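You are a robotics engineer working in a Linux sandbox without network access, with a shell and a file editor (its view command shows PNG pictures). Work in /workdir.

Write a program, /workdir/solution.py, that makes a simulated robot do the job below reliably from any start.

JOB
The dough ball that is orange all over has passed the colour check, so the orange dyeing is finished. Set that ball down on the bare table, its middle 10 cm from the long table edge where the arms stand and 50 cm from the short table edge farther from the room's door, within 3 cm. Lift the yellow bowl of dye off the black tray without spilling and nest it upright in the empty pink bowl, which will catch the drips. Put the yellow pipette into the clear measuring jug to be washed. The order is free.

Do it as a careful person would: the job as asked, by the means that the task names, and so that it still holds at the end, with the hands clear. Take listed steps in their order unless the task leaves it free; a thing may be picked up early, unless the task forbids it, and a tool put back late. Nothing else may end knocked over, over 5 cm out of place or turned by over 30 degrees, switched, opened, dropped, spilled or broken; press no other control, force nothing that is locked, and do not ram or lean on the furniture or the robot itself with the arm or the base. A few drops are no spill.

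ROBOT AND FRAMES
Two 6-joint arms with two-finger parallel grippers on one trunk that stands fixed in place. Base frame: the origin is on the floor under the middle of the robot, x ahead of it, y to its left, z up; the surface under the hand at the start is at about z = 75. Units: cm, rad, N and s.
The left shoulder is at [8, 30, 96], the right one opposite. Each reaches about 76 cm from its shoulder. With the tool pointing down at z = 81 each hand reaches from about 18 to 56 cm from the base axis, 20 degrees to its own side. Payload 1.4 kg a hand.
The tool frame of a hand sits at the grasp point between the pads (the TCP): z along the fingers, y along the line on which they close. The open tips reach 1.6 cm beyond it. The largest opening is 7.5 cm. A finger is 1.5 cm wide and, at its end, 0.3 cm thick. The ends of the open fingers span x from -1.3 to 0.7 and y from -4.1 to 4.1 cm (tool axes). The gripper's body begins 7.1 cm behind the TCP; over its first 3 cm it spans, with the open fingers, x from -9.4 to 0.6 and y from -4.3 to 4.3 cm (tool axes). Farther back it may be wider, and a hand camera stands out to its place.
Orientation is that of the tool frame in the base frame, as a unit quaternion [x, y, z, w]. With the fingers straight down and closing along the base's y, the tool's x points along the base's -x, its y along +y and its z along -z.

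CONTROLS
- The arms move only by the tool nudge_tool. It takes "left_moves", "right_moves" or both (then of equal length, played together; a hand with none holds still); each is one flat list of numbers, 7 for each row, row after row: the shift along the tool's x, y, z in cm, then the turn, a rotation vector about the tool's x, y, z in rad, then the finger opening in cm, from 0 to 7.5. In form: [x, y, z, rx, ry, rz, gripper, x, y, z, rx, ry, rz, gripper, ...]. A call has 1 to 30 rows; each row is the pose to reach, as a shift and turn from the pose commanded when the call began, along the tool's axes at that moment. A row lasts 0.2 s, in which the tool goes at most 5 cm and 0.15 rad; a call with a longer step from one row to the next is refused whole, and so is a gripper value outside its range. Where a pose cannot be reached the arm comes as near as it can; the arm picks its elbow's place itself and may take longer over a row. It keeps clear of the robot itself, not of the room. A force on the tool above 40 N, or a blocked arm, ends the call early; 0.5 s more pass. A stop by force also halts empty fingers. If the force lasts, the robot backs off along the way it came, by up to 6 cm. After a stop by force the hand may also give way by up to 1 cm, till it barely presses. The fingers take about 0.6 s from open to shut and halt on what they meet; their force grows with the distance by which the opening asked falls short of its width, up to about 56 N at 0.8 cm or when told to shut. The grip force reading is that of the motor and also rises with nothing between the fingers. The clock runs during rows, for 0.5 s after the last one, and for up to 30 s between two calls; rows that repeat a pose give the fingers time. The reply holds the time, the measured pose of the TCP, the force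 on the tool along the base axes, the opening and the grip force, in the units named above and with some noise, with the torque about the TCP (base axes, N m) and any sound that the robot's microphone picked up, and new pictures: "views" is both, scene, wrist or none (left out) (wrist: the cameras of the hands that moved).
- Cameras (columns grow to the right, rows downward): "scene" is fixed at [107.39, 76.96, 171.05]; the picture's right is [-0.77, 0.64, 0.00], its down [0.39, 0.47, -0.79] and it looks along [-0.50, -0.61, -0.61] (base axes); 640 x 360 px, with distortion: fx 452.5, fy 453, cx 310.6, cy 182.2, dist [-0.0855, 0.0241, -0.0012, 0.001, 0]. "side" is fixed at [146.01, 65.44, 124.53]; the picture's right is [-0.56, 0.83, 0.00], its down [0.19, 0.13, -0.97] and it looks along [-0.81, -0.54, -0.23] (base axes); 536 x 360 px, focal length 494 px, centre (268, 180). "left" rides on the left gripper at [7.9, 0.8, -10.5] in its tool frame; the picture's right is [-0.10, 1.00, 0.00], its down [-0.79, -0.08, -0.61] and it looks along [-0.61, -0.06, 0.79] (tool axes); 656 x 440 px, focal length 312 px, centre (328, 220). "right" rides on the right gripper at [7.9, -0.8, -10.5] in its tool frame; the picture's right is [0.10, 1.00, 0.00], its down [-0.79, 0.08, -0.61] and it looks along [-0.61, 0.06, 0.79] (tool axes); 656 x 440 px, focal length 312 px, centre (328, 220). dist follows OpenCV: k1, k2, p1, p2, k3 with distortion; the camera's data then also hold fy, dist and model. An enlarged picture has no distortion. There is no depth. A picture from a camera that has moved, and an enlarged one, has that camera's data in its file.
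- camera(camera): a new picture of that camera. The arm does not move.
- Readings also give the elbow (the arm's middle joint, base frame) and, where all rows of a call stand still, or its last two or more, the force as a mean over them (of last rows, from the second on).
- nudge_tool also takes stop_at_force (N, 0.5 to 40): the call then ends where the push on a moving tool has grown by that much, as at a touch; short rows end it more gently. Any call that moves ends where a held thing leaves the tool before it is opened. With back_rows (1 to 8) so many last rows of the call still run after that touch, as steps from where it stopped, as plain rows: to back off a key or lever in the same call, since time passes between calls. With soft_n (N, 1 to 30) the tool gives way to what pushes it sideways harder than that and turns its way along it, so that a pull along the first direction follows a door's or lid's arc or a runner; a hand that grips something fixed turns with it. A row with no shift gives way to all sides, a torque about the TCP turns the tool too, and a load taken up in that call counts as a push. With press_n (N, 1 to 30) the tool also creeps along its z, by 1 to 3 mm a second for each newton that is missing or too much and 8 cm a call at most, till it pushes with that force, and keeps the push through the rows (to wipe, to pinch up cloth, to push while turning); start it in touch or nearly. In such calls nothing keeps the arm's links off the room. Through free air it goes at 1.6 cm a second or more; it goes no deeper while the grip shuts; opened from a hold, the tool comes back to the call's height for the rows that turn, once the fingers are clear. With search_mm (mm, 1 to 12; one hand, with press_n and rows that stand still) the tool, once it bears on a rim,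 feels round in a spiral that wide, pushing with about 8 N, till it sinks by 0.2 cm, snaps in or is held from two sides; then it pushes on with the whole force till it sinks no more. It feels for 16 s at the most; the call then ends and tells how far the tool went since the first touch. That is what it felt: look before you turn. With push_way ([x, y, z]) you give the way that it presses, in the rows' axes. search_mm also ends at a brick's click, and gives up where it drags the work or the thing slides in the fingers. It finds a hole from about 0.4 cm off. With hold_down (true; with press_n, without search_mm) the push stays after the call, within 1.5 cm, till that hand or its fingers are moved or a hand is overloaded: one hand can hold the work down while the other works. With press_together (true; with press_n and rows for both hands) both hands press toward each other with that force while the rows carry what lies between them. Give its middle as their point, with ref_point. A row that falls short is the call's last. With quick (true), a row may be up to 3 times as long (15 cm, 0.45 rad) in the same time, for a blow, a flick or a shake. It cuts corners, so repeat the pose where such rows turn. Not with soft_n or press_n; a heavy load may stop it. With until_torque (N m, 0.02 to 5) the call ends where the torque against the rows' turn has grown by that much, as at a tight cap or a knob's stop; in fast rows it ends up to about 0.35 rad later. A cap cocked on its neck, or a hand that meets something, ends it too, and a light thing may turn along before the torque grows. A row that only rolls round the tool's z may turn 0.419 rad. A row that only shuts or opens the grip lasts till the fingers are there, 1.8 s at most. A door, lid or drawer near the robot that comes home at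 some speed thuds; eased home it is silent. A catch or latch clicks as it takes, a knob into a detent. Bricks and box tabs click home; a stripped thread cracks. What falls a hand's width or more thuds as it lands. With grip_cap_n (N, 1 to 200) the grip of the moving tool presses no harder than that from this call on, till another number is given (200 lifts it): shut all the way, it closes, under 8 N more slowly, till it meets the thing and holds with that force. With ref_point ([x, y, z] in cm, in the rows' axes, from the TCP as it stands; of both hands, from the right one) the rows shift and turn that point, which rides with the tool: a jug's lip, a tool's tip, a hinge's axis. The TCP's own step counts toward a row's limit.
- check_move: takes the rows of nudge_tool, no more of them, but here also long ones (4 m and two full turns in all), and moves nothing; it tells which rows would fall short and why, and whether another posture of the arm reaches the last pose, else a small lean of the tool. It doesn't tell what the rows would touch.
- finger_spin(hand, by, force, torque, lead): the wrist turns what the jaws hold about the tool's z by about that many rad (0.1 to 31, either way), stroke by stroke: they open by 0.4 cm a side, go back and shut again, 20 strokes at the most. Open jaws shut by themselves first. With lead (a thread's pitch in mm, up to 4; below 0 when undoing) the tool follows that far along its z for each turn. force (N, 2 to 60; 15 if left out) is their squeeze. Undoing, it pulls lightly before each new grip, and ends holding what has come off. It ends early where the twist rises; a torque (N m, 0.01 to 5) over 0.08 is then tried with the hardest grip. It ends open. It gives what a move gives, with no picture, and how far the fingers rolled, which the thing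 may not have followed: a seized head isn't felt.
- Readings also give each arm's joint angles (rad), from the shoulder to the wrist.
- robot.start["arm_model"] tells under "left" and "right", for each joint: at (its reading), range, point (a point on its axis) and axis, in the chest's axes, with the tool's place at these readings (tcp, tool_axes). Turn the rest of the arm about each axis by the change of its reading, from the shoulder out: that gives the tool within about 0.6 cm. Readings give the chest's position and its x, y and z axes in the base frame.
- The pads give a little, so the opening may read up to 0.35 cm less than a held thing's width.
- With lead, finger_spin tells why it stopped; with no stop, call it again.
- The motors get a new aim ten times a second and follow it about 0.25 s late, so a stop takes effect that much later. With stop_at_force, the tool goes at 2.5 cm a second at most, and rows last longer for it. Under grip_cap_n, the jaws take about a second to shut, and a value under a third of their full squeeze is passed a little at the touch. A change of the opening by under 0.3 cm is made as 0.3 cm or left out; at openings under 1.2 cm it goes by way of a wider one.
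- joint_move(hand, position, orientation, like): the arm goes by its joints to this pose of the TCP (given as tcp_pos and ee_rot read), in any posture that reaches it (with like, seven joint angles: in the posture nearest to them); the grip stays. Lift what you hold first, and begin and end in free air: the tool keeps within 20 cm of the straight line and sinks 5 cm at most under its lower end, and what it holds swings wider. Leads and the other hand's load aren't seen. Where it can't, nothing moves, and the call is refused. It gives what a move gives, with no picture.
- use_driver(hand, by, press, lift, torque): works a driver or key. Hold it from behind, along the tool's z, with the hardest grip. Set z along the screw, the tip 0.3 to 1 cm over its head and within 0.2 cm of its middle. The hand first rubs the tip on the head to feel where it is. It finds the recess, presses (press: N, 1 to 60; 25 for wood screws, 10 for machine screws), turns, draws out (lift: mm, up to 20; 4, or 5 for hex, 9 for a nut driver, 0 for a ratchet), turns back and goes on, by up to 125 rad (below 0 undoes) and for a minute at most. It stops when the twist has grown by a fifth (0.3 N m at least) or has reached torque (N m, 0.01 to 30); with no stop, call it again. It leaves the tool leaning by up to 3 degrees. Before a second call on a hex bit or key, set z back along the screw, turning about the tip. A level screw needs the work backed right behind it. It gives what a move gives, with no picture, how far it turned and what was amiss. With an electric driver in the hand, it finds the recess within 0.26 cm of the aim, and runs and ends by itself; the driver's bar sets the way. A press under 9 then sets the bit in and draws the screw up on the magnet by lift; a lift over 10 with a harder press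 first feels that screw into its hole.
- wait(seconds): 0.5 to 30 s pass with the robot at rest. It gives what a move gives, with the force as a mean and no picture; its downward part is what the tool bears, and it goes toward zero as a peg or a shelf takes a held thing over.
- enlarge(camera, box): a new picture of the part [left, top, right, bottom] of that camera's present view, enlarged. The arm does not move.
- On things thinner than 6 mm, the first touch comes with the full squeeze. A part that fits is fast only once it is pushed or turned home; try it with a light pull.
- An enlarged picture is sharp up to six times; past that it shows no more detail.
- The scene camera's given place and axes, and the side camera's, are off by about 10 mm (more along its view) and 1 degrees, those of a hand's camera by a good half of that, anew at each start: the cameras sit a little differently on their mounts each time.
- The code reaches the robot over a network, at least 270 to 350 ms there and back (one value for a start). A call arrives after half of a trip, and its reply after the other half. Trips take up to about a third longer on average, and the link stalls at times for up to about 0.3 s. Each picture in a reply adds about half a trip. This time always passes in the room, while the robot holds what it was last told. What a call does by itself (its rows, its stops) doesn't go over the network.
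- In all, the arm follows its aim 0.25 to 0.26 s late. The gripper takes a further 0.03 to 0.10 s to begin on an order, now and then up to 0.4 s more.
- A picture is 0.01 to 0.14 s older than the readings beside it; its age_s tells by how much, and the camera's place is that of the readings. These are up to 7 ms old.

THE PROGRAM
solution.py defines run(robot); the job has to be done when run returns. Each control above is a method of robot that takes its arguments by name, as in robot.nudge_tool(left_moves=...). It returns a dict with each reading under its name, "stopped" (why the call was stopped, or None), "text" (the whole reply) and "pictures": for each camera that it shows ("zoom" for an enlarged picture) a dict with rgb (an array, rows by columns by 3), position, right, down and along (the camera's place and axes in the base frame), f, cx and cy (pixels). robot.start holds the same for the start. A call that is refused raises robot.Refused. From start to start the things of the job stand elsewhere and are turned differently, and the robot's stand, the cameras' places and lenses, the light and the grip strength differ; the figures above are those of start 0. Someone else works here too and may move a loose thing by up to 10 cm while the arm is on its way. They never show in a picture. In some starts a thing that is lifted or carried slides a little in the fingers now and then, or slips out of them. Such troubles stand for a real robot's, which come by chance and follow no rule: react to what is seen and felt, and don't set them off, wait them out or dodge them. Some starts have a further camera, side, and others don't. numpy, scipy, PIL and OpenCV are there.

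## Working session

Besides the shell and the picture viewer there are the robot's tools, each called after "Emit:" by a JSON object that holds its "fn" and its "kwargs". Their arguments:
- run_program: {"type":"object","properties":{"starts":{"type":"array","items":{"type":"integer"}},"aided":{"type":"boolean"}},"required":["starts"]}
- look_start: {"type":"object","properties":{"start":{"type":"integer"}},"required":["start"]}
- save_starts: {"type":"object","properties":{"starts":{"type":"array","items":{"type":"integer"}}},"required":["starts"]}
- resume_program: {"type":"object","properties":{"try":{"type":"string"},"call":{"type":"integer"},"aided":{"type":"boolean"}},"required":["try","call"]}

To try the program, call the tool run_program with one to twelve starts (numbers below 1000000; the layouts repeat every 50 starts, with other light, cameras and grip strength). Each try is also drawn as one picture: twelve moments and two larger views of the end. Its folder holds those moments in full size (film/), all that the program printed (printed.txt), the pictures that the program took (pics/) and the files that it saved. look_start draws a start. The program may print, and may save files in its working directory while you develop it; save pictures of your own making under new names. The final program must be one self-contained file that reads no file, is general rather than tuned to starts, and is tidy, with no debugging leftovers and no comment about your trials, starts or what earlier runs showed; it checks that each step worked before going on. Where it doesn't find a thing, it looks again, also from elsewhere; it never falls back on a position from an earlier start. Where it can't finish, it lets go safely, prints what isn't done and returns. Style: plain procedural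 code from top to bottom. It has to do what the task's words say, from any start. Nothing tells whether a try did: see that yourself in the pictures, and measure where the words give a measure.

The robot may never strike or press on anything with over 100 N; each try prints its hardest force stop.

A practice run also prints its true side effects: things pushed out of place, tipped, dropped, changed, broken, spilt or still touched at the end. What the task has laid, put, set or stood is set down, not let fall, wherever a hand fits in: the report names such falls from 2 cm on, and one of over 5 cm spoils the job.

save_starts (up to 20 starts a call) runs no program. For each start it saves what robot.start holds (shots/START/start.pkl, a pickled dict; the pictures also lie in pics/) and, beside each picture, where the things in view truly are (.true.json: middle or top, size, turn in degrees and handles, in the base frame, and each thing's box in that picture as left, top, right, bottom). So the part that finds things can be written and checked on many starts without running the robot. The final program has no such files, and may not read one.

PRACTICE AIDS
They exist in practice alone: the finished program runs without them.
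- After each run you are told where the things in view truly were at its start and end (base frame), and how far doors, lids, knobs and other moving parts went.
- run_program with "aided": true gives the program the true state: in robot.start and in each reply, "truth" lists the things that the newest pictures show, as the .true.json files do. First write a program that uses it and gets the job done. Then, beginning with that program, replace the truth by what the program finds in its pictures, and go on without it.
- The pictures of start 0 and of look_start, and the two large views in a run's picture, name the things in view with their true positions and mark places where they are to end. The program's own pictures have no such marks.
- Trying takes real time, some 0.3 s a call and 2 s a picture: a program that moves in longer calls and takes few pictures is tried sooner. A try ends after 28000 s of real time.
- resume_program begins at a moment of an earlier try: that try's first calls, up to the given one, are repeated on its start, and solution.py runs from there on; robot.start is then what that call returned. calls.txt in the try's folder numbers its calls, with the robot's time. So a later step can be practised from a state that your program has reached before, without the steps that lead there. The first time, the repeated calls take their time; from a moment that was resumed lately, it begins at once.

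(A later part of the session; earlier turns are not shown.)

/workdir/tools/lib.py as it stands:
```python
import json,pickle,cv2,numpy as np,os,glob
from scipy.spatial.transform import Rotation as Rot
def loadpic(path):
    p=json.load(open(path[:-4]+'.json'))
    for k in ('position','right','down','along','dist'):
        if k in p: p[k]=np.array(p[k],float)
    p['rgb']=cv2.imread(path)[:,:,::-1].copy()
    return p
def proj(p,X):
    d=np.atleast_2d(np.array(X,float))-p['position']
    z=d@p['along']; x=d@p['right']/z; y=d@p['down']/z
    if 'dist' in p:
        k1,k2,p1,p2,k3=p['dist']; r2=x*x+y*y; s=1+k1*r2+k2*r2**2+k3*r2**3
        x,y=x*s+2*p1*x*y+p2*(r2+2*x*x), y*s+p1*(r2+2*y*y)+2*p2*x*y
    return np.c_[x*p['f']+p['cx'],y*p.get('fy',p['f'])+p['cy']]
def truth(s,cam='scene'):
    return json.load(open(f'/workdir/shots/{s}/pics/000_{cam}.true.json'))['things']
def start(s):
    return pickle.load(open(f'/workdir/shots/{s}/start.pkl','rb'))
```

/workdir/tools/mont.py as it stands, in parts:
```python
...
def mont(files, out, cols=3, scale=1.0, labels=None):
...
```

View /workdir/out/m.png

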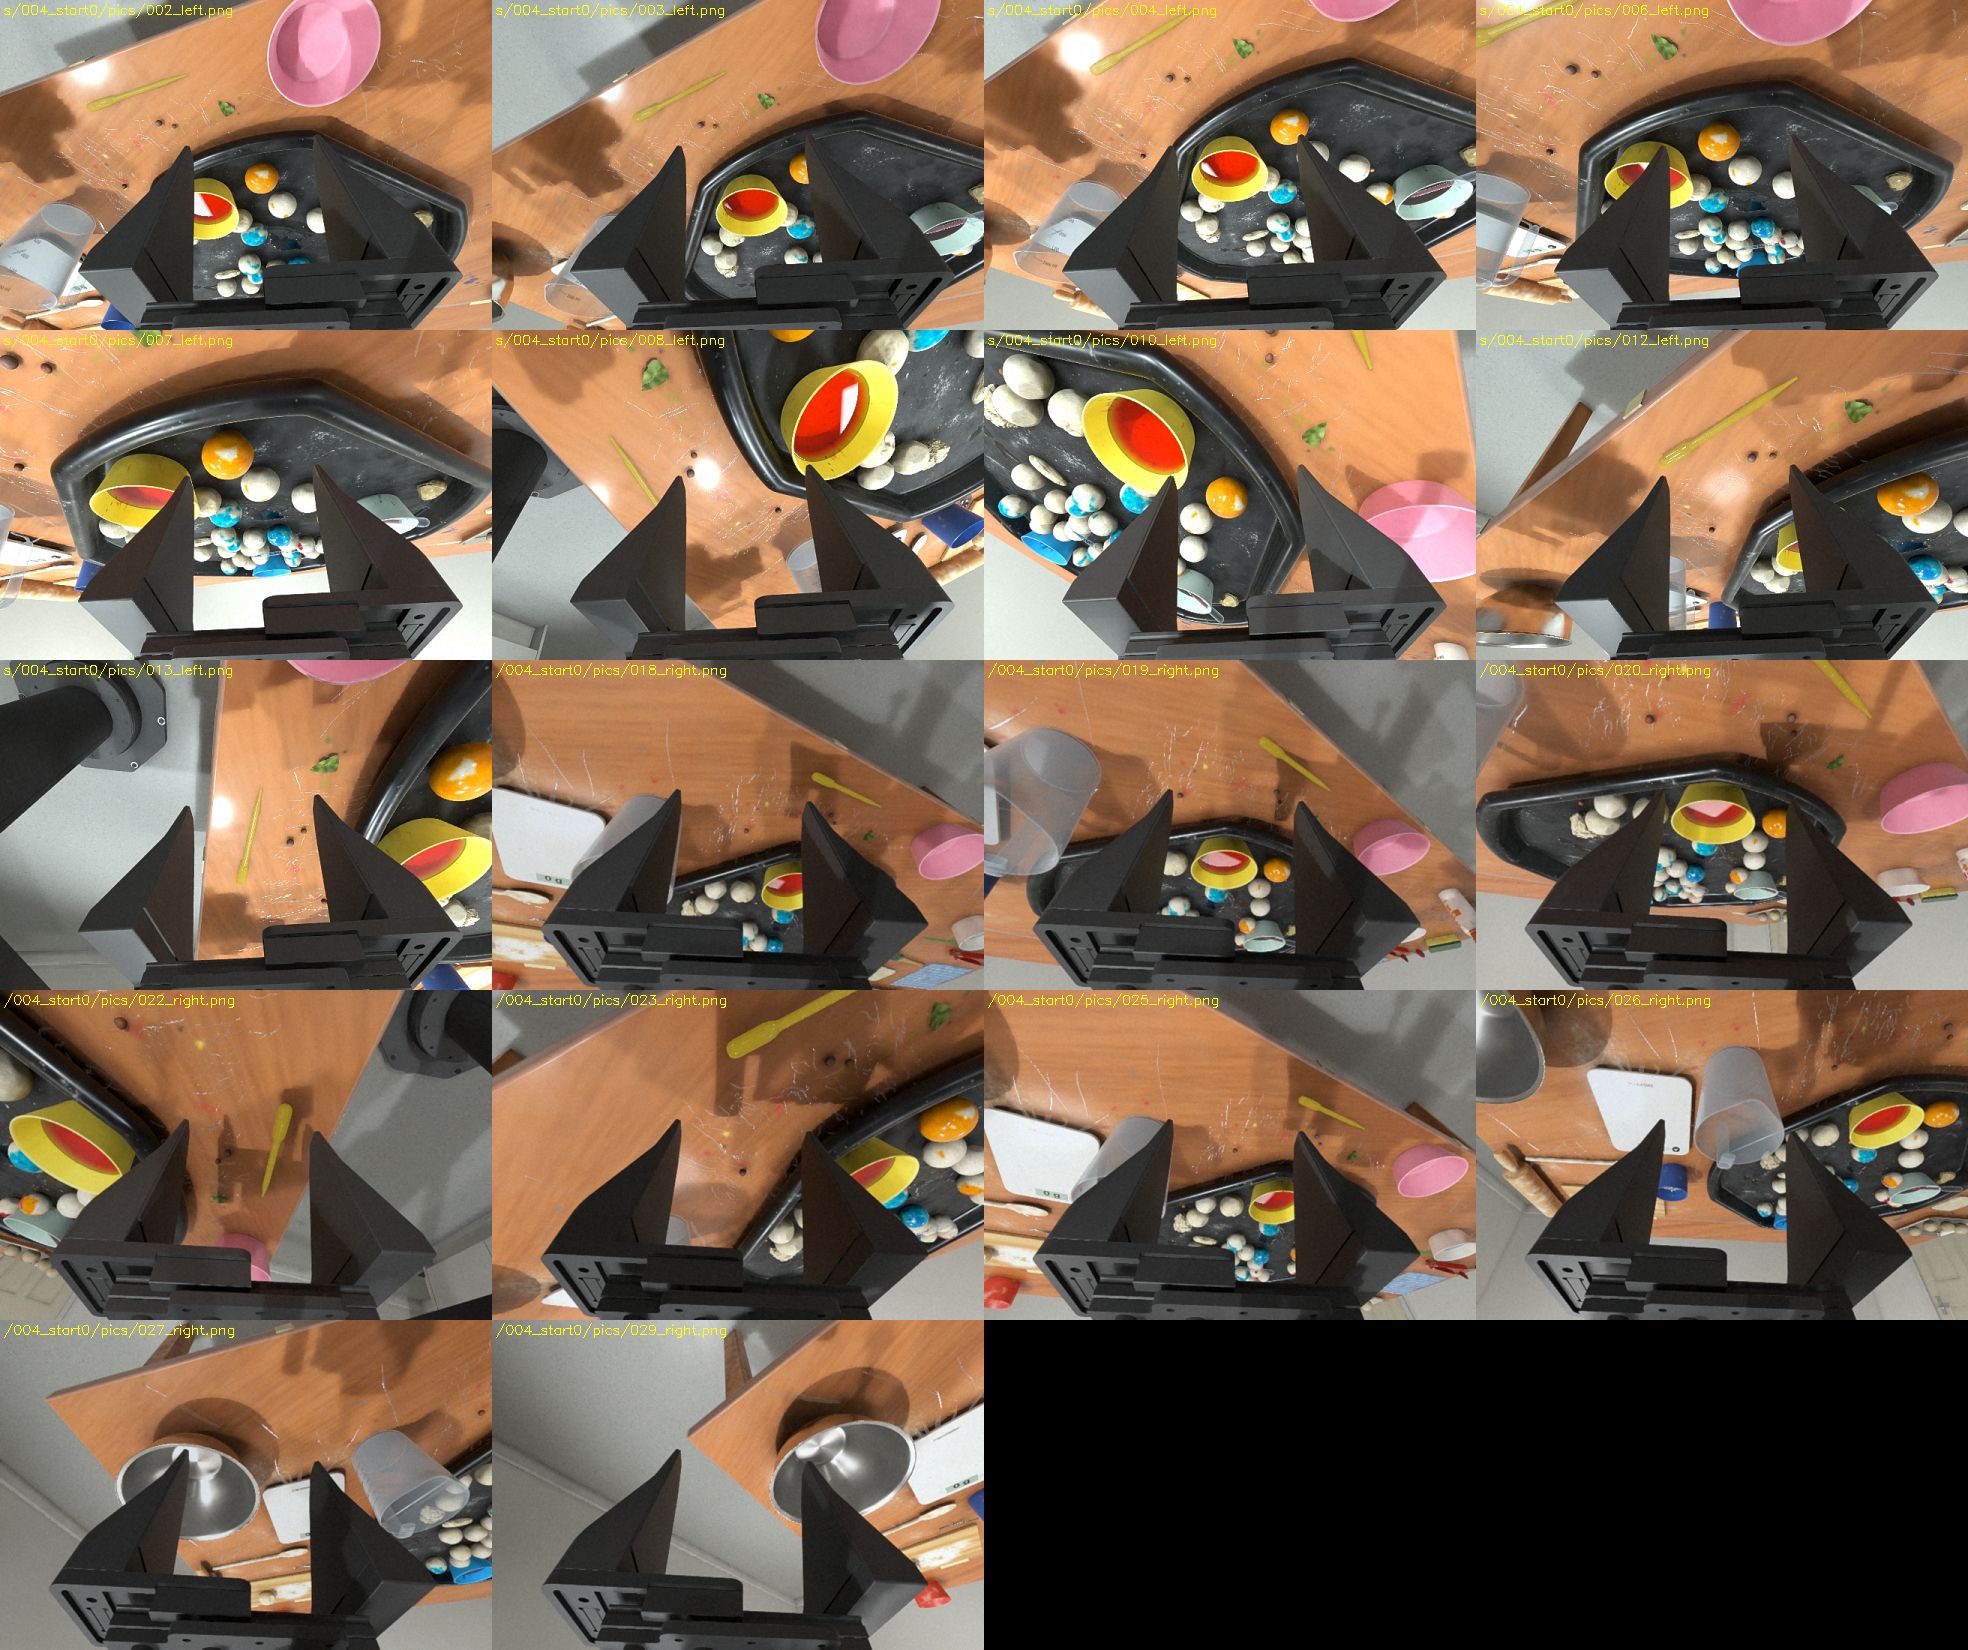

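```bash
cd /workdir; cat > tools/ba.py <<'E'
import sys; sys.path.insert(0,'/workdir/tools')
from lib import *
from scipy.optimize import least_squares
from scipy.sparse import lil_matrix
def Rc(p): 
    return Rot.from_matrix(np.c_[p['right'],p['down'],p['along']]).as_matrix()
def backproj(p,uv,z,R=None,C=None):
    R=Rc(p) if R is None else R; C=p['position'] if C is None else C
    d=np.c_[(uv[:,0]-p['cx'])/p['f'],(uv[:,1]-p['cy'])/p['f'],np.ones(len(uv))]@R.T
    return C+d*((z-C[2])/d[:,2])[:,None]
X0,Y0,S=30,-85,12
def feats(p):
    xs,ys=np.meshgrid(np.arange(0,55*S)/S+X0,np.arange(0,150*S)/S+Y0,indexing='ij')
    P=np.c_[xs.ravel(),ys.ravel(),np.full(xs.size,75.)]
    uv=proj(p,P).astype(np.float32); dep=(P-p['position'])@p['along']; uv[(dep<1)]=-1
    rng=np.linalg.norm(P-p['position'],axis=1); uv[rng>2.4*(p['position'][2]-75)]=-1
    o=cv2.remap(p['rgb'],uv[:,0].reshape(xs.shape),uv[:,1].reshape(xs.shape),cv2.INTER_CUBIC)
    hsv=cv2.cvtColor(cv2.GaussianBlur(o,(0,0),3),cv2.COLOR_RGB2HSV)
    m=((hsv[...,0]>4)&(hsv[...,0]<18)&(hsv[...,1]>60)&(hsv[...,2]>50)).astype(np.uint8)
    m=cv2.erode(m,np.ones((15,15),np.uint8))
    g=np.log(cv2.cvtColor(o,cv2.COLOR_RGB2GRAY).astype(np.float32)+10)
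    g=cv2.GaussianBlur(g,(0,0),1)-cv2.GaussianBlur(g,(0,0),8)
    g=np.clip(128+g*700,0,255).astype(np.uint8)
    k,d=cv2.SIFT_create(3000,contrastThreshold=0.03).detectAndCompute(g,m)
    if d is None: return np.zeros((0,2)),np.zeros((0,2)),None
    xy=np.array([[q.pt[1]/S+X0,q.pt[0]/S+Y0] for q in k])
    return xy,proj(p,np.c_[xy,np.full(len(xy),75.)]),d
def peas(p,tr):
    out=[]
    g=cv2.cvtColor(p['rgb'],cv2.COLOR_RGB2GRAY).astype(np.float32)
    red=np.log(p['rgb'][...,0].astype(np.float32)+10)
    for X in tr:
        dep=(X-p['position'])@p['along']
        if dep<3: continue
        u=proj(p,X)[0]; r=0.45*p['f']/dep
        if not(15<u[0]<640 and 15<u[1]<425): continue
        dog=cv2.GaussianBlur(red,(0,0),r*0.6)-cv2.GaussianBlur(red,(0,0),r*1.6)
        w=int(r*2.2); x0,y0=max(0,int(u[0])-w),max(0,int(u[1])-w)
        sub=dog[y0:y0+2*w+1,x0:x0+2*w+1]; j,i=np.unravel_index(sub.argmin(),sub.shape)
        if sub.min()<-0.25 and 0<i<2*w and 0<j<2*w: out.append((X,np.array([x0+i+.5,y0+j+.5])))
    return out
def solve(pics,peaX,verbose=False):
    F=[feats(p) for p in pics]; M=[]
    for a in range(len(pics)):
        for b in range(a):
            if F[a][2] is None or F[b][2] is None or min(len(F[a][0]),len(F[b][0]))<5: continue
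            mm=[m for m,n in cv2.BFMatcher().knnMatch(F[a][2],F[b][2],k=2) if m.distance<0.8*n.distance and np.linalg.norm(F[a][0][m.queryIdx]-F[b][0][m.trainIdx])<4]
            if len(mm)<12: continue
            ia=np.array([m.queryIdx for m in mm]); ib=np.array([m.trainIdx for m in mm])
            H,ok=cv2.findHomography(F[a][0][ia],F[b][0][ib],cv2.RANSAC,0.12)
            if H is None or ok.sum()<12: continue
            ok=np.nonzero(ok.ravel())[0][:60]
            M.append((a,b,F[a][1][ia[ok]],F[b][1][ib[ok]]))
    n=len(pics); R0=[Rc(p) for p in pics]
    def cams(x):
        x=x.reshape(n,6); return [Rot.from_rotvec(x[i,:3]).as_matrix()@R0[i] for i in range(n)],[pics[i]['position']+x[i,3:] for i in range(n)]
    def upd(x):
        R,C=cams(x); return [dict(p,right=R[i][:,0],down=R[i][:,1],along=R[i][:,2],position=C[i]) for i,p in enumerate(pics)]
    x=np.zeros(6*n)
    for it in range(3):
        A=[peas(p,peaX) for p in upd(x)]
        def res(x):
            R,C=cams(x); r=[]; U=upd(x)
            for a,b,ua,ub in M:
                r.append((proj(U[b],backproj(pics[a],ua,75,R[a],C[a]))-ub).ravel())
            for i in range(n):
                for X,u in A[i]: r.append((proj(U[i],X)[0]-u)*0.7)
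            r.append((x.reshape(n,6)*[10,10,10,0.6,0.6,0.6]).ravel())
            return np.concatenate(r)
        s=least_squares(res,x,loss='soft_l1',f_scale=1.0,max_nfev=25); x=s.x
    cnt=[sum(len(m[2]) for m in M if i in m[:2]) for i in range(n)]
    return upd(x),x.reshape(n,6),cnt,[len(a) for a in A],np.median(np.abs(s.fun))
if __name__=='__main__':
    log=pickle.load(open(sys.argv[1]+'/log.pkl','rb'))
    T=[t for t in log[1]['truth'] if t['name']=='craft table'][0]['centre']; off=np.array([T[0]-102,T[1]-20,0])
    peaX=[np.array(v)+off for v in ([51.3,9.8,75.3],[50.1,7.9,75.45],[59.4,-4.1,75.4])]
    L=[dict(log[0],hand='left'),dict(log[0],hand='right')]+log[1:]
    pics=[r['pictures'][r['hand']] for r in L]
    U,x,cnt,na,med=solve(pics,peaX); print('med',med)
    pickle.dump((L,U),open(sys.argv[1]+'/ba.pkl','wb'))
    for r,p,u,xi,c,a in zip(L,pics,U,x,cnt,na):
        h=r['hand']; P=np.array(r[h+'_tcp_pos']); R=Rot.from_quat(r[h+'_ee_rot']).as_matrix()
        tcp=u['position']+Rot.from_rotvec(xi[:3]).apply(P-p['position'])
        print(h[0],np.round(P).astype(int),'rot base',np.round(np.degrees(xi[:3]),1),'tool',np.round(np.degrees(R.T@xi[:3]),1),'cam',np.round(xi[3:],1),'tcp',np.round(tcp-P,1),'tool',np.round(R.T@(tcp-P),1),c,a)
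E
time python3 tools/ba.py runs/004_start0; python3 tools/ba.py runs/004_start3
```

```text
med 0.2291765527286234
l [40 30 88] rot base [ 0.6  1.6 -1.2] tool [-0.6  1.6  1.2] cam [ 0.2 -0.4  0.3] tcp [-0.1 -0.4  0.1] tool [ 0.1 -0.4 -0.1] 89 3
r [ 40 -30  88] rot base [0.  0.2 0.2] tool [-0.   0.2 -0.2] cam [-0.  0. -0.] tcp [-0.1  0.  -0. ] tool [0.1 0.  0. ] 0 1
l [40 30 95] rot base [ 0.6  1.4 -1.2] tool [-0.6  1.4  1.2] cam [ 0.3 -0.4  0.3] tcp [ 0.  -0.4  0.1] tool [-0.  -0.4 -0.1] 194 3
l [46 22 96] rot base [ 1.2  1.2 -0.8] tool [-0.9  1.4  0.8] cam [ 0.2 -0.4  0.4] tcp [-0.  -0.3  0.2] tool [-0.  -0.3 -0.2] 203 3
l [45 16 96] rot base [ 1.5  1.1 -0.8] tool [-1.1  1.5  0.8] cam [ 0.2 -0.6  0.4] tcp [-0.  -0.4  0.1] tool [-0.1 -0.4 -0.1] 58 1
l [50 16 96] rot base [ 1.7  1.1 -0.9] tool [-1.1  1.6  1.1] cam [ 0.1 -0.6  0.3] tcp [-0.2 -0.5  0.1] tool [ 0.  -0.5 -0.1] 153 3
l [52 23 91] rot base [ 1.3  1.8 -1. ] tool [-0.7  2.   1.2] cam [ 0.2 -0.3  0.2] tcp [-0.1 -0.3 -0.1] tool [ 0.1 -0.3  0.1] 131 3
l [56 24 87] rot base [ 1.4  1.  -0.6] tool [-0.8  1.2  1.1] cam [-0.2 -0.6 -0.1] tcp [-0.4 -0.6 -0.4] tool [ 0.4 -0.7  0.2] 12 2
l [53 13 89] rot base [ 1.3  0.7 -0.5] tool [0.9 1.  0.8] cam [-0.1  0.  -0.3] tcp [-0.3  0.2 -0.5] tool [ 0.2 -0.5  0.3] 27 3
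l [53 13 89] rot base [0. 0. 0.] tool [-0. -0. -0.] cam [ 0. -0. -0.] tcp [0. 0. 0.] tool [0. 0. 0.] 0 0
l [43  8 85] rot base [ 1.9  0.3 -0.5] tool [-1.3  1.2  0.9] cam [-0.1 -0.3 -0.1] tcp [-0.2 -0.1 -0.4] tool [ 0.2 -0.1  0.3] 13 3
l [42 18 86] rot base [ 1.3  2.  -0.8] tool [1.6 1.7 0.9] cam [ 0.2 -0.   0.7] tcp [-0.3  0.2  0.4] tool [ 0.2 -0.2 -0.4] 0 3
l [35 33 96] rot base [ 0.2  1.3 -1.5] tool [-0.5  1.2  1.5] cam [ 0.4 -0.3  0.2] tcp [ 0.1 -0.4  0. ] tool [-0.1 -0.4 -0. ] 142 3
r [ 40 -30  95] rot base [0.4 0.4 0.2] tool [-0.4  0.4 -0.2] cam [-0.  -0.1 -0. ] tcp [-0.1  0.  -0.1] tool [0.1 0.  0.1] 13 1
r [ 43 -14  98] rot base [ 0.5  0.9 -1.1] tool [-0.7  0.7  1.2] cam [0.1 0.3 0.4] tcp [-0.   0.2  0.4] tool [-0.1  0.2 -0.4] 22 1
r [44 -5 96] rot base [ 0.1  1.5 -0.4] tool [-0.8  1.2  0.5] cam [ 0.3 -0.4  0.1] tcp [ 0.1 -0.4 -0.1] tool [ 0.2 -0.4  0. ] 26 1
r [51  1 92] rot base [-0.1  1.1  0.5] tool [-0.7  1.  -0.2] cam [ 0.7 -0.5 -0.2] tcp [ 0.6 -0.4 -0.4] tool [-0.1 -0.7  0.4] 12 0
r [46 -1 85] rot base [-0.9 -0.7 -1. ] tool [0.8 1.1 0.6] cam [ 0.2 -0.1 -0.1] tcp [ 0.5 -0.3 -0.2] tool [ 0.4 -0.4  0.3] 0 1
r [46  0 85] rot base [-0.3  0.3 -0.1] tool [0.4 0.1 0.1] cam [-0.  -0.1 -0.1] tcp [-0.1 -0.1 -0.1] tool [ 0.  -0.2  0.1] 0 1
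r [ 42 -14  99] rot base [-0.   1.7 -1.1] tool [-0.4  1.6  1.2] cam [-0.   0.8  0.3] tcp [-0.2  0.7  0. ] tool [-0.1  0.7 -0. ] 36 0
r [ 51 -25 102] rot base [-0.  0. -0.] tool [0. 0. 0.] cam [-0. -0. -0.] tcp [0. 0. 0.] tool [0. 0. 0.] 0 0
r [ 40 -42 101] rot base [-0. -0. -0.] tool [-0. -0.  0.] cam [-0.  0. -0.] tcp [0. 0. 0.] tool [0. 0. 0.] 0 0
r [ 33 -58 102] rot base [-0.  0. -0.] tool [ 0. -0.  0.] cam [0. 0. 0.] tcp [0. 0. 0.] tool [0. 0. 0.] 0 0
r [ 38 -32  96] rot base [0.7 0.5 0.2] tool [-0.7  0.5 -0.2] cam [-0.   0.1  0.1] tcp [-0.1  0.2  0. ] tool [ 0.1  0.2 -0. ] 13 1
med 0.23634212942366162
l [40 30 88] rot base [-1.9  0.3 -0.7] tool [1.9 0.3 0.7] cam [-0.4 -0.1  0.3] tcp [-0.4 -0.5  0.3] tool [ 0.4 -0.6 -0.3] 204 3
r [ 40 -30  88] rot base [ 0.3  0.4 -0. ] tool [-0.3  0.4  0. ] cam [-0.3 -0.5 -0.5] tcp [-0.4 -0.5 -0.6] tool [ 0.4 -0.5  0.6] 12 1
l [40 30 95] rot base [-1.8  0.  -0.7] tool [1.8 0.  0.7] cam [-0.4 -0.2  0.3] tcp [-0.4 -0.6  0.3] tool [ 0.4 -0.6 -0.3] 308 3
l [46 22 96] rot base [-1.6  0.1 -0.3] tool [ 1.6 -0.2  0.3] cam [-0.4 -0.   0.3] tcp [-0.4 -0.4  0.3] tool [ 0.4 -0.4 -0.3] 281 2
l [44 15 96] rot base [-1.3  1.1 -0.6] tool [1.6 0.6 0.6] cam [-0.1 -0.1  0.3] tcp [-0.3 -0.5  0.2] tool [ 0.1 -0.5 -0.2] 128 2
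l [49 16 96] rot base [-1.1  0.8 -1. ] tool [1.4 0.4 0.8] cam [-0.3 -0.2  0.2] tcp [-0.5 -0.5  0.1] tool [ 0.3 -0.6 -0.2] 293 1
l [52 22 91] rot base [-1.2  0.9 -1.3] tool [1.6 0.6 0.9] cam [-0.4 -0.   0.2] tcp [-0.6 -0.4  0.1] tool [ 0.4 -0.5 -0.2] 326 3
l [56 22 87] rot base [-0.8  0.9 -1.6] tool [1.5 0.8 1. ] cam [-0.4 -0.   0.1] tcp [-0.6 -0.4 -0. ] tool [ 0.5 -0.5 -0.2] 23 3
l [53 12 89] rot base [ 0.3  1.  -0.9] tool [ 1.1 -0.2  0.8] cam [0.2 0.1 0.2] tcp [-0.1  0.2  0.1] tool [ 0.1 -0.1 -0.2] 55 3
l [53 12 89] rot base [-0.  0.  0.] tool [ 0.  0. -0.] cam [ 0. -0.  0.] tcp [0. 0. 0.] tool [0. 0. 0.] 0 0
l [43  8 85] rot base [-0.7  1.  -0.6] tool [1.2 0.6 0.3] cam [-0.3  0.   0. ] tcp [-0.5 -0.1 -0.1] tool [ 0.4 -0.4 -0. ] 43 3
l [42 17 86] rot base [-0.8  1.2 -0.7] tool [ 1.4 -0.6  0.6] cam [ 0.1 -0.1 -0. ] tcp [-0.3 -0.3  0. ] tool [-0.2 -0.3 -0.1] 52 2
l [35 33 96] rot base [-2.  -0.1 -0.6] tool [ 1.9 -0.   0.7] cam [-0.3 -0.3  0.3] tcp [-0.3 -0.8  0.3] tool [ 0.4 -0.7 -0.3] 227 3
r [ 40 -30  96] rot base [-0.1  0.3 -0.3] tool [0.1 0.3 0.3] cam [-0.3 -0.1 -0.4] tcp [-0.3 -0.2 -0.5] tool [ 0.3 -0.2  0.5] 25 2
r [ 42 -15  98] rot base [-0.9  0.6 -0.2] tool [0.6 0.8 0.2] cam [-0.1 -0.1 -0.1] tcp [-0.2 -0.3 -0.2] tool [ 0.3 -0.2  0.2] 54 1
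r [44 -5 96] rot base [-1.1  1.2 -0.3] tool [0.4 1.6 0.3] cam [ 0.  -0.3  0. ] tcp [-0.1 -0.5 -0.3] tool [ 0.4 -0.4  0.2] 36 2
r [51  1 92] rot base [-1.6  1.9 -0.5] tool [0.6 2.5 0.3] cam [0.6 0.1 0.1] tcp [ 0.5 -0.2 -0.4] tool [-0.1 -0.4  0.5] 12 3
r [47 -1 85] rot base [ 0. -0. -0.] tool [ 0. -0.  0.] cam [-0. -0. -0.] tcp [ 0. -0.  0.] tool [ 0. -0. -0.] 0 0
r [47 -1 85] rot base [-0.5  1.1  0.2] tool [ 0.9  0.8 -0.2] cam [ 0.2 -0.1 -0.4] tcp [-0.  -0.2 -0.6] tool [ 0.  -0.3  0.5] 0 2
r [ 42 -15  99] rot base [-0.6  0.3 -0.3] tool [0.5 0.5 0.2] cam [-0.4 -0.1 -0.3] tcp [-0.4 -0.3 -0.4] tool [ 0.5 -0.1  0.3] 54 2
r [ 51 -25 102] rot base [-0.  0. -0.] tool [0. 0. 0.] cam [ 0. -0. -0.] tcp [0. 0. 0.] tool [0. 0. 0.] 0 0
r [ 40 -42 101] rot base [-0. -0.  0.] tool [ 0. -0. -0.] cam [ 0.  0. -0.] tcp [0. 0. 0.] tool [0. 0. 0.] 0 0
r [ 33 -58 102] rot base [-0. -0.  0.] tool [-0. -0. -0.] cam [-0. -0.  0.] tcp [0. 0. 0.] tool [0. 0. 0.] 0 0
r [ 38 -33  96] rot base [ 0.4  0.4 -0.1] tool [-0.3  0.4  0.1] cam [-0.6 -0.5 -0.4] tcp [-0.6 -0.5 -0.5] tool [ 0.6 -0.5  0.5] 13 1
real	0m18.521s
user	0m26.016s
sys	0m1.644s
```

```bash
cd /workdir; cat > /tmp/a.py <<'E'
import sys; sys.path.insert(0,'tools')
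from lib import *; from mont import mont
from scipy.optimize import least_squares
L,U=pickle.load(open('runs/004_start0/ba.pkl','rb'))
def circ(c,r,z,n=60):
    a=np.linspace(0,2*np.pi,n,endpoint=False); return np.c_[c[0]+r*np.cos(a),c[1]+r*np.sin(a),np.full(n,z)]
def draw(p,sets,box,k):
    x0,y0,x1,y1=box
    im=cv2.resize(p['rgb'][y0:y1,x0:x1,::-1],None,fx=k,fy=k,interpolation=cv2.INTER_CUBIC)
    for X in sets:
        for u in proj(p,X): cv2.circle(im,(int((u[0]-x0)*k),int((u[1]-y0)*k)),1,(255,0,0),-1)
    return im
ims=[]
ims.append(draw(U[5],[circ((66,9),5.85,80.8),circ((66,9),4.2,75.3),circ((66,9),4.9,78.3)],(250,130,450,300),3.3))
ims.append(draw(U[2],[circ((46.2,30.7),5.75,80.5),circ((46.2,30.7),4.1,75.2)],(250,80,450,250),3.3))
ims.append(draw(U[15],[circ((64,-20),6,89.5),circ((64,-20),5.2,75.1)],(0,70,240,300),2.5))
# mean open-finger picture
for h in ('left','right'):
    A=np.stack([r['pictures'][h]['rgb'] for r in L if r['hand']==h and r[h+'_finger_gap']>7]).astype(np.float32)
    m=A.mean(0); im=(255*np.clip(m/140,0,1)**0.7).astype(np.uint8)
    p=L[0]['pictures'][h]; P=np.array(L[0][h+'_tcp_pos']); R=Rot.from_quat(L[0][h+'_ee_rot']).as_matrix()
    pts=[]
    for s in(-1,1):
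        for z,t,xb in ((1.6,0.3,-1.0),(0.6,0.45,-1.3),(-0.4,0.6,-1.7),(-1.4,0.9,-2.2),(-2.4,1.2,-2.8),(-3.4,1.5,-3.5),(-4.4,1.8,-4.4),(-5.4,2.1,-5.5),(-6.4,2.4,-7)):
            pts+=[(0.7,s*3.75,z),(0.7,s*(3.75+t),z),(xb,s*3.75,z)]
    ims.append(draw(dict(p,rgb=im),[P+np.array(pts)@R.T],(50,150,630,440),1.15))
    print(h,np.round(R.T@(p['position']-P),2),np.round(R.T@np.c_[p['right'],p['down'],p['along']],4))
ims.append(draw(U[10],[[[45.05,y,75.5] for y in np.arange(-0.1,14.8,1)]],(200,40,420,200),3))
mont(ims,'out/m.png',3)
E
python3 /tmp/a.py
```

```text
left [  7.86   0.85 -10.5 ] [[-0.099  -0.7875 -0.6083]
 [ 0.9951 -0.0792 -0.0593]
 [-0.0015 -0.6112  0.7914]]
right [  7.83  -0.76 -10.45] [[ 9.740e-02 -7.862e-01 -6.102e-01]
 [ 9.952e-01  7.730e-02  5.930e-02]
 [ 6.000e-04 -6.131e-01  7.899e-01]]
```

View /workdir/out/m.png

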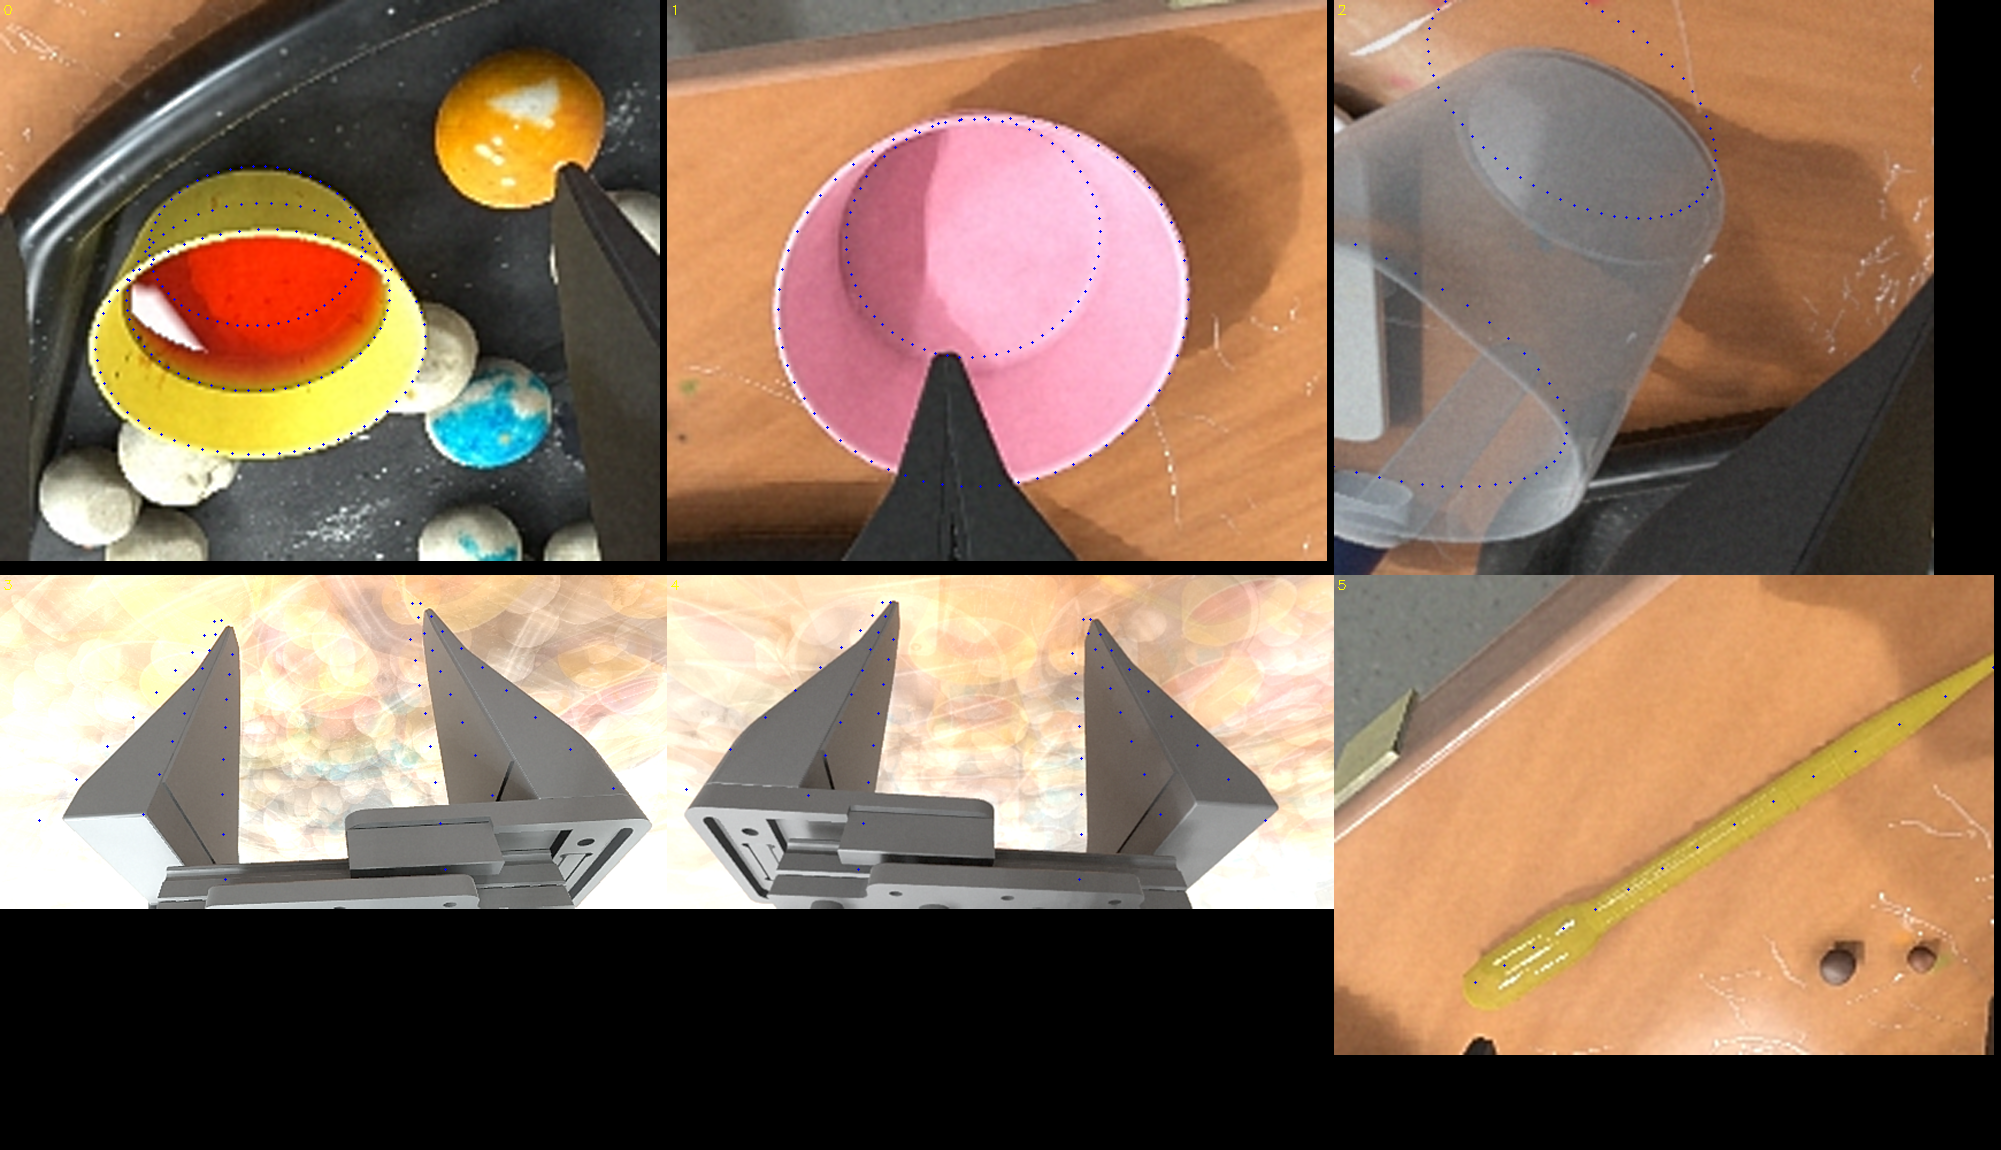

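```bash
cd /workdir; cat >> tools/lib.py <<'E'
def ortho(p,z,x0,x1,y0,y1,S=10):
    xs,ys=np.meshgrid(np.arange(x0*S,x1*S)/S,np.arange(y0*S,y1*S)/S,indexing='ij')
    P=np.c_[xs.ravel(),ys.ravel(),np.full(xs.size,float(z))]
    uv=(proj(p,P)-0.5).astype(np.float32); uv[(P-p['position'])@p['along']<1]=-1
    return cv2.remap(p['rgb'],uv[:,0].reshape(xs.shape),uv[:,1].reshape(xs.shape),cv2.INTER_LINEAR)
def grid(im,x0,x1,y0,y1,S=10,step=5):
    im=im.copy()
    for x in range(x0,x1,step):
        for y in range(y0,y1,step): cv2.circle(im,((y-y0)*S,(x-x0)*S),1,(0,255,0),-1)
        cv2.putText(im,str(x),(0,(x-x0)*S+4),0,0.35,(255,255,255))
    for y in range(y0,y1,10): cv2.putText(im,str(y),((y-y0)*S,im.shape[0]-3),0,0.35,(255,255,255))
    return im
E
cat > /tmp/a.py <<'E'
import sys; sys.path.insert(0,'tools')
from lib import *; from mont import mont
L,U=pickle.load(open('runs/004_start0/ba.pkl','rb'))
ims=[];lab=[]
b=(45,80,-10,45)
for z in (75,80):
    for i in (3,6,'z'):
        p=U[i] if i!='z' else loadpic('runs/003_start0/pics/003_zoom.png')
        ims.append(grid((255*(ortho(p,z,*b,11)/255.)**0.7).astype(np.uint8),*b,11)[...,::-1].copy()); lab.append(f'{i} z{z} '+str(np.round(p['position'])))
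mont(ims,'out/m.png',3,1,lab)
print(L[4]['text'][:600])
E
python3 /tmp/a.py
```

```text
time: 4.7
left_tcp_pos: [44.8, 16.21, 96.07]
left_ee_rot: [0.162, 0.987, 0.0, 0.009]
left_force: [-8.7, 3.9, -3.6]
left_torque: [-0.06, -0.09, -0.02]
left_finger_gap: 7.46
left_grasp_force: 0.1
left_joint angles: [0.34, 0.777, 0.0, 0.822, 1.525, 1.573, 0.016]
left_elbow: [25.29, 23.2, 114.81]
left hand out of reach, approached as far as the arm can: row 3 (row 3: joint 4 at its end (1 is at the shoulder); short by 1.7 cm and 0.052 rad)
right_tcp_pos: [39.86, -30.26, 88.4]
right_ee_rot: [0.0, 1.0, -0.002, 0.002]
right_force: [0.2, -0.5, 0.9]
right_torque: [0.03, -0.01, 0.03]
right_finger_gap: 7
```

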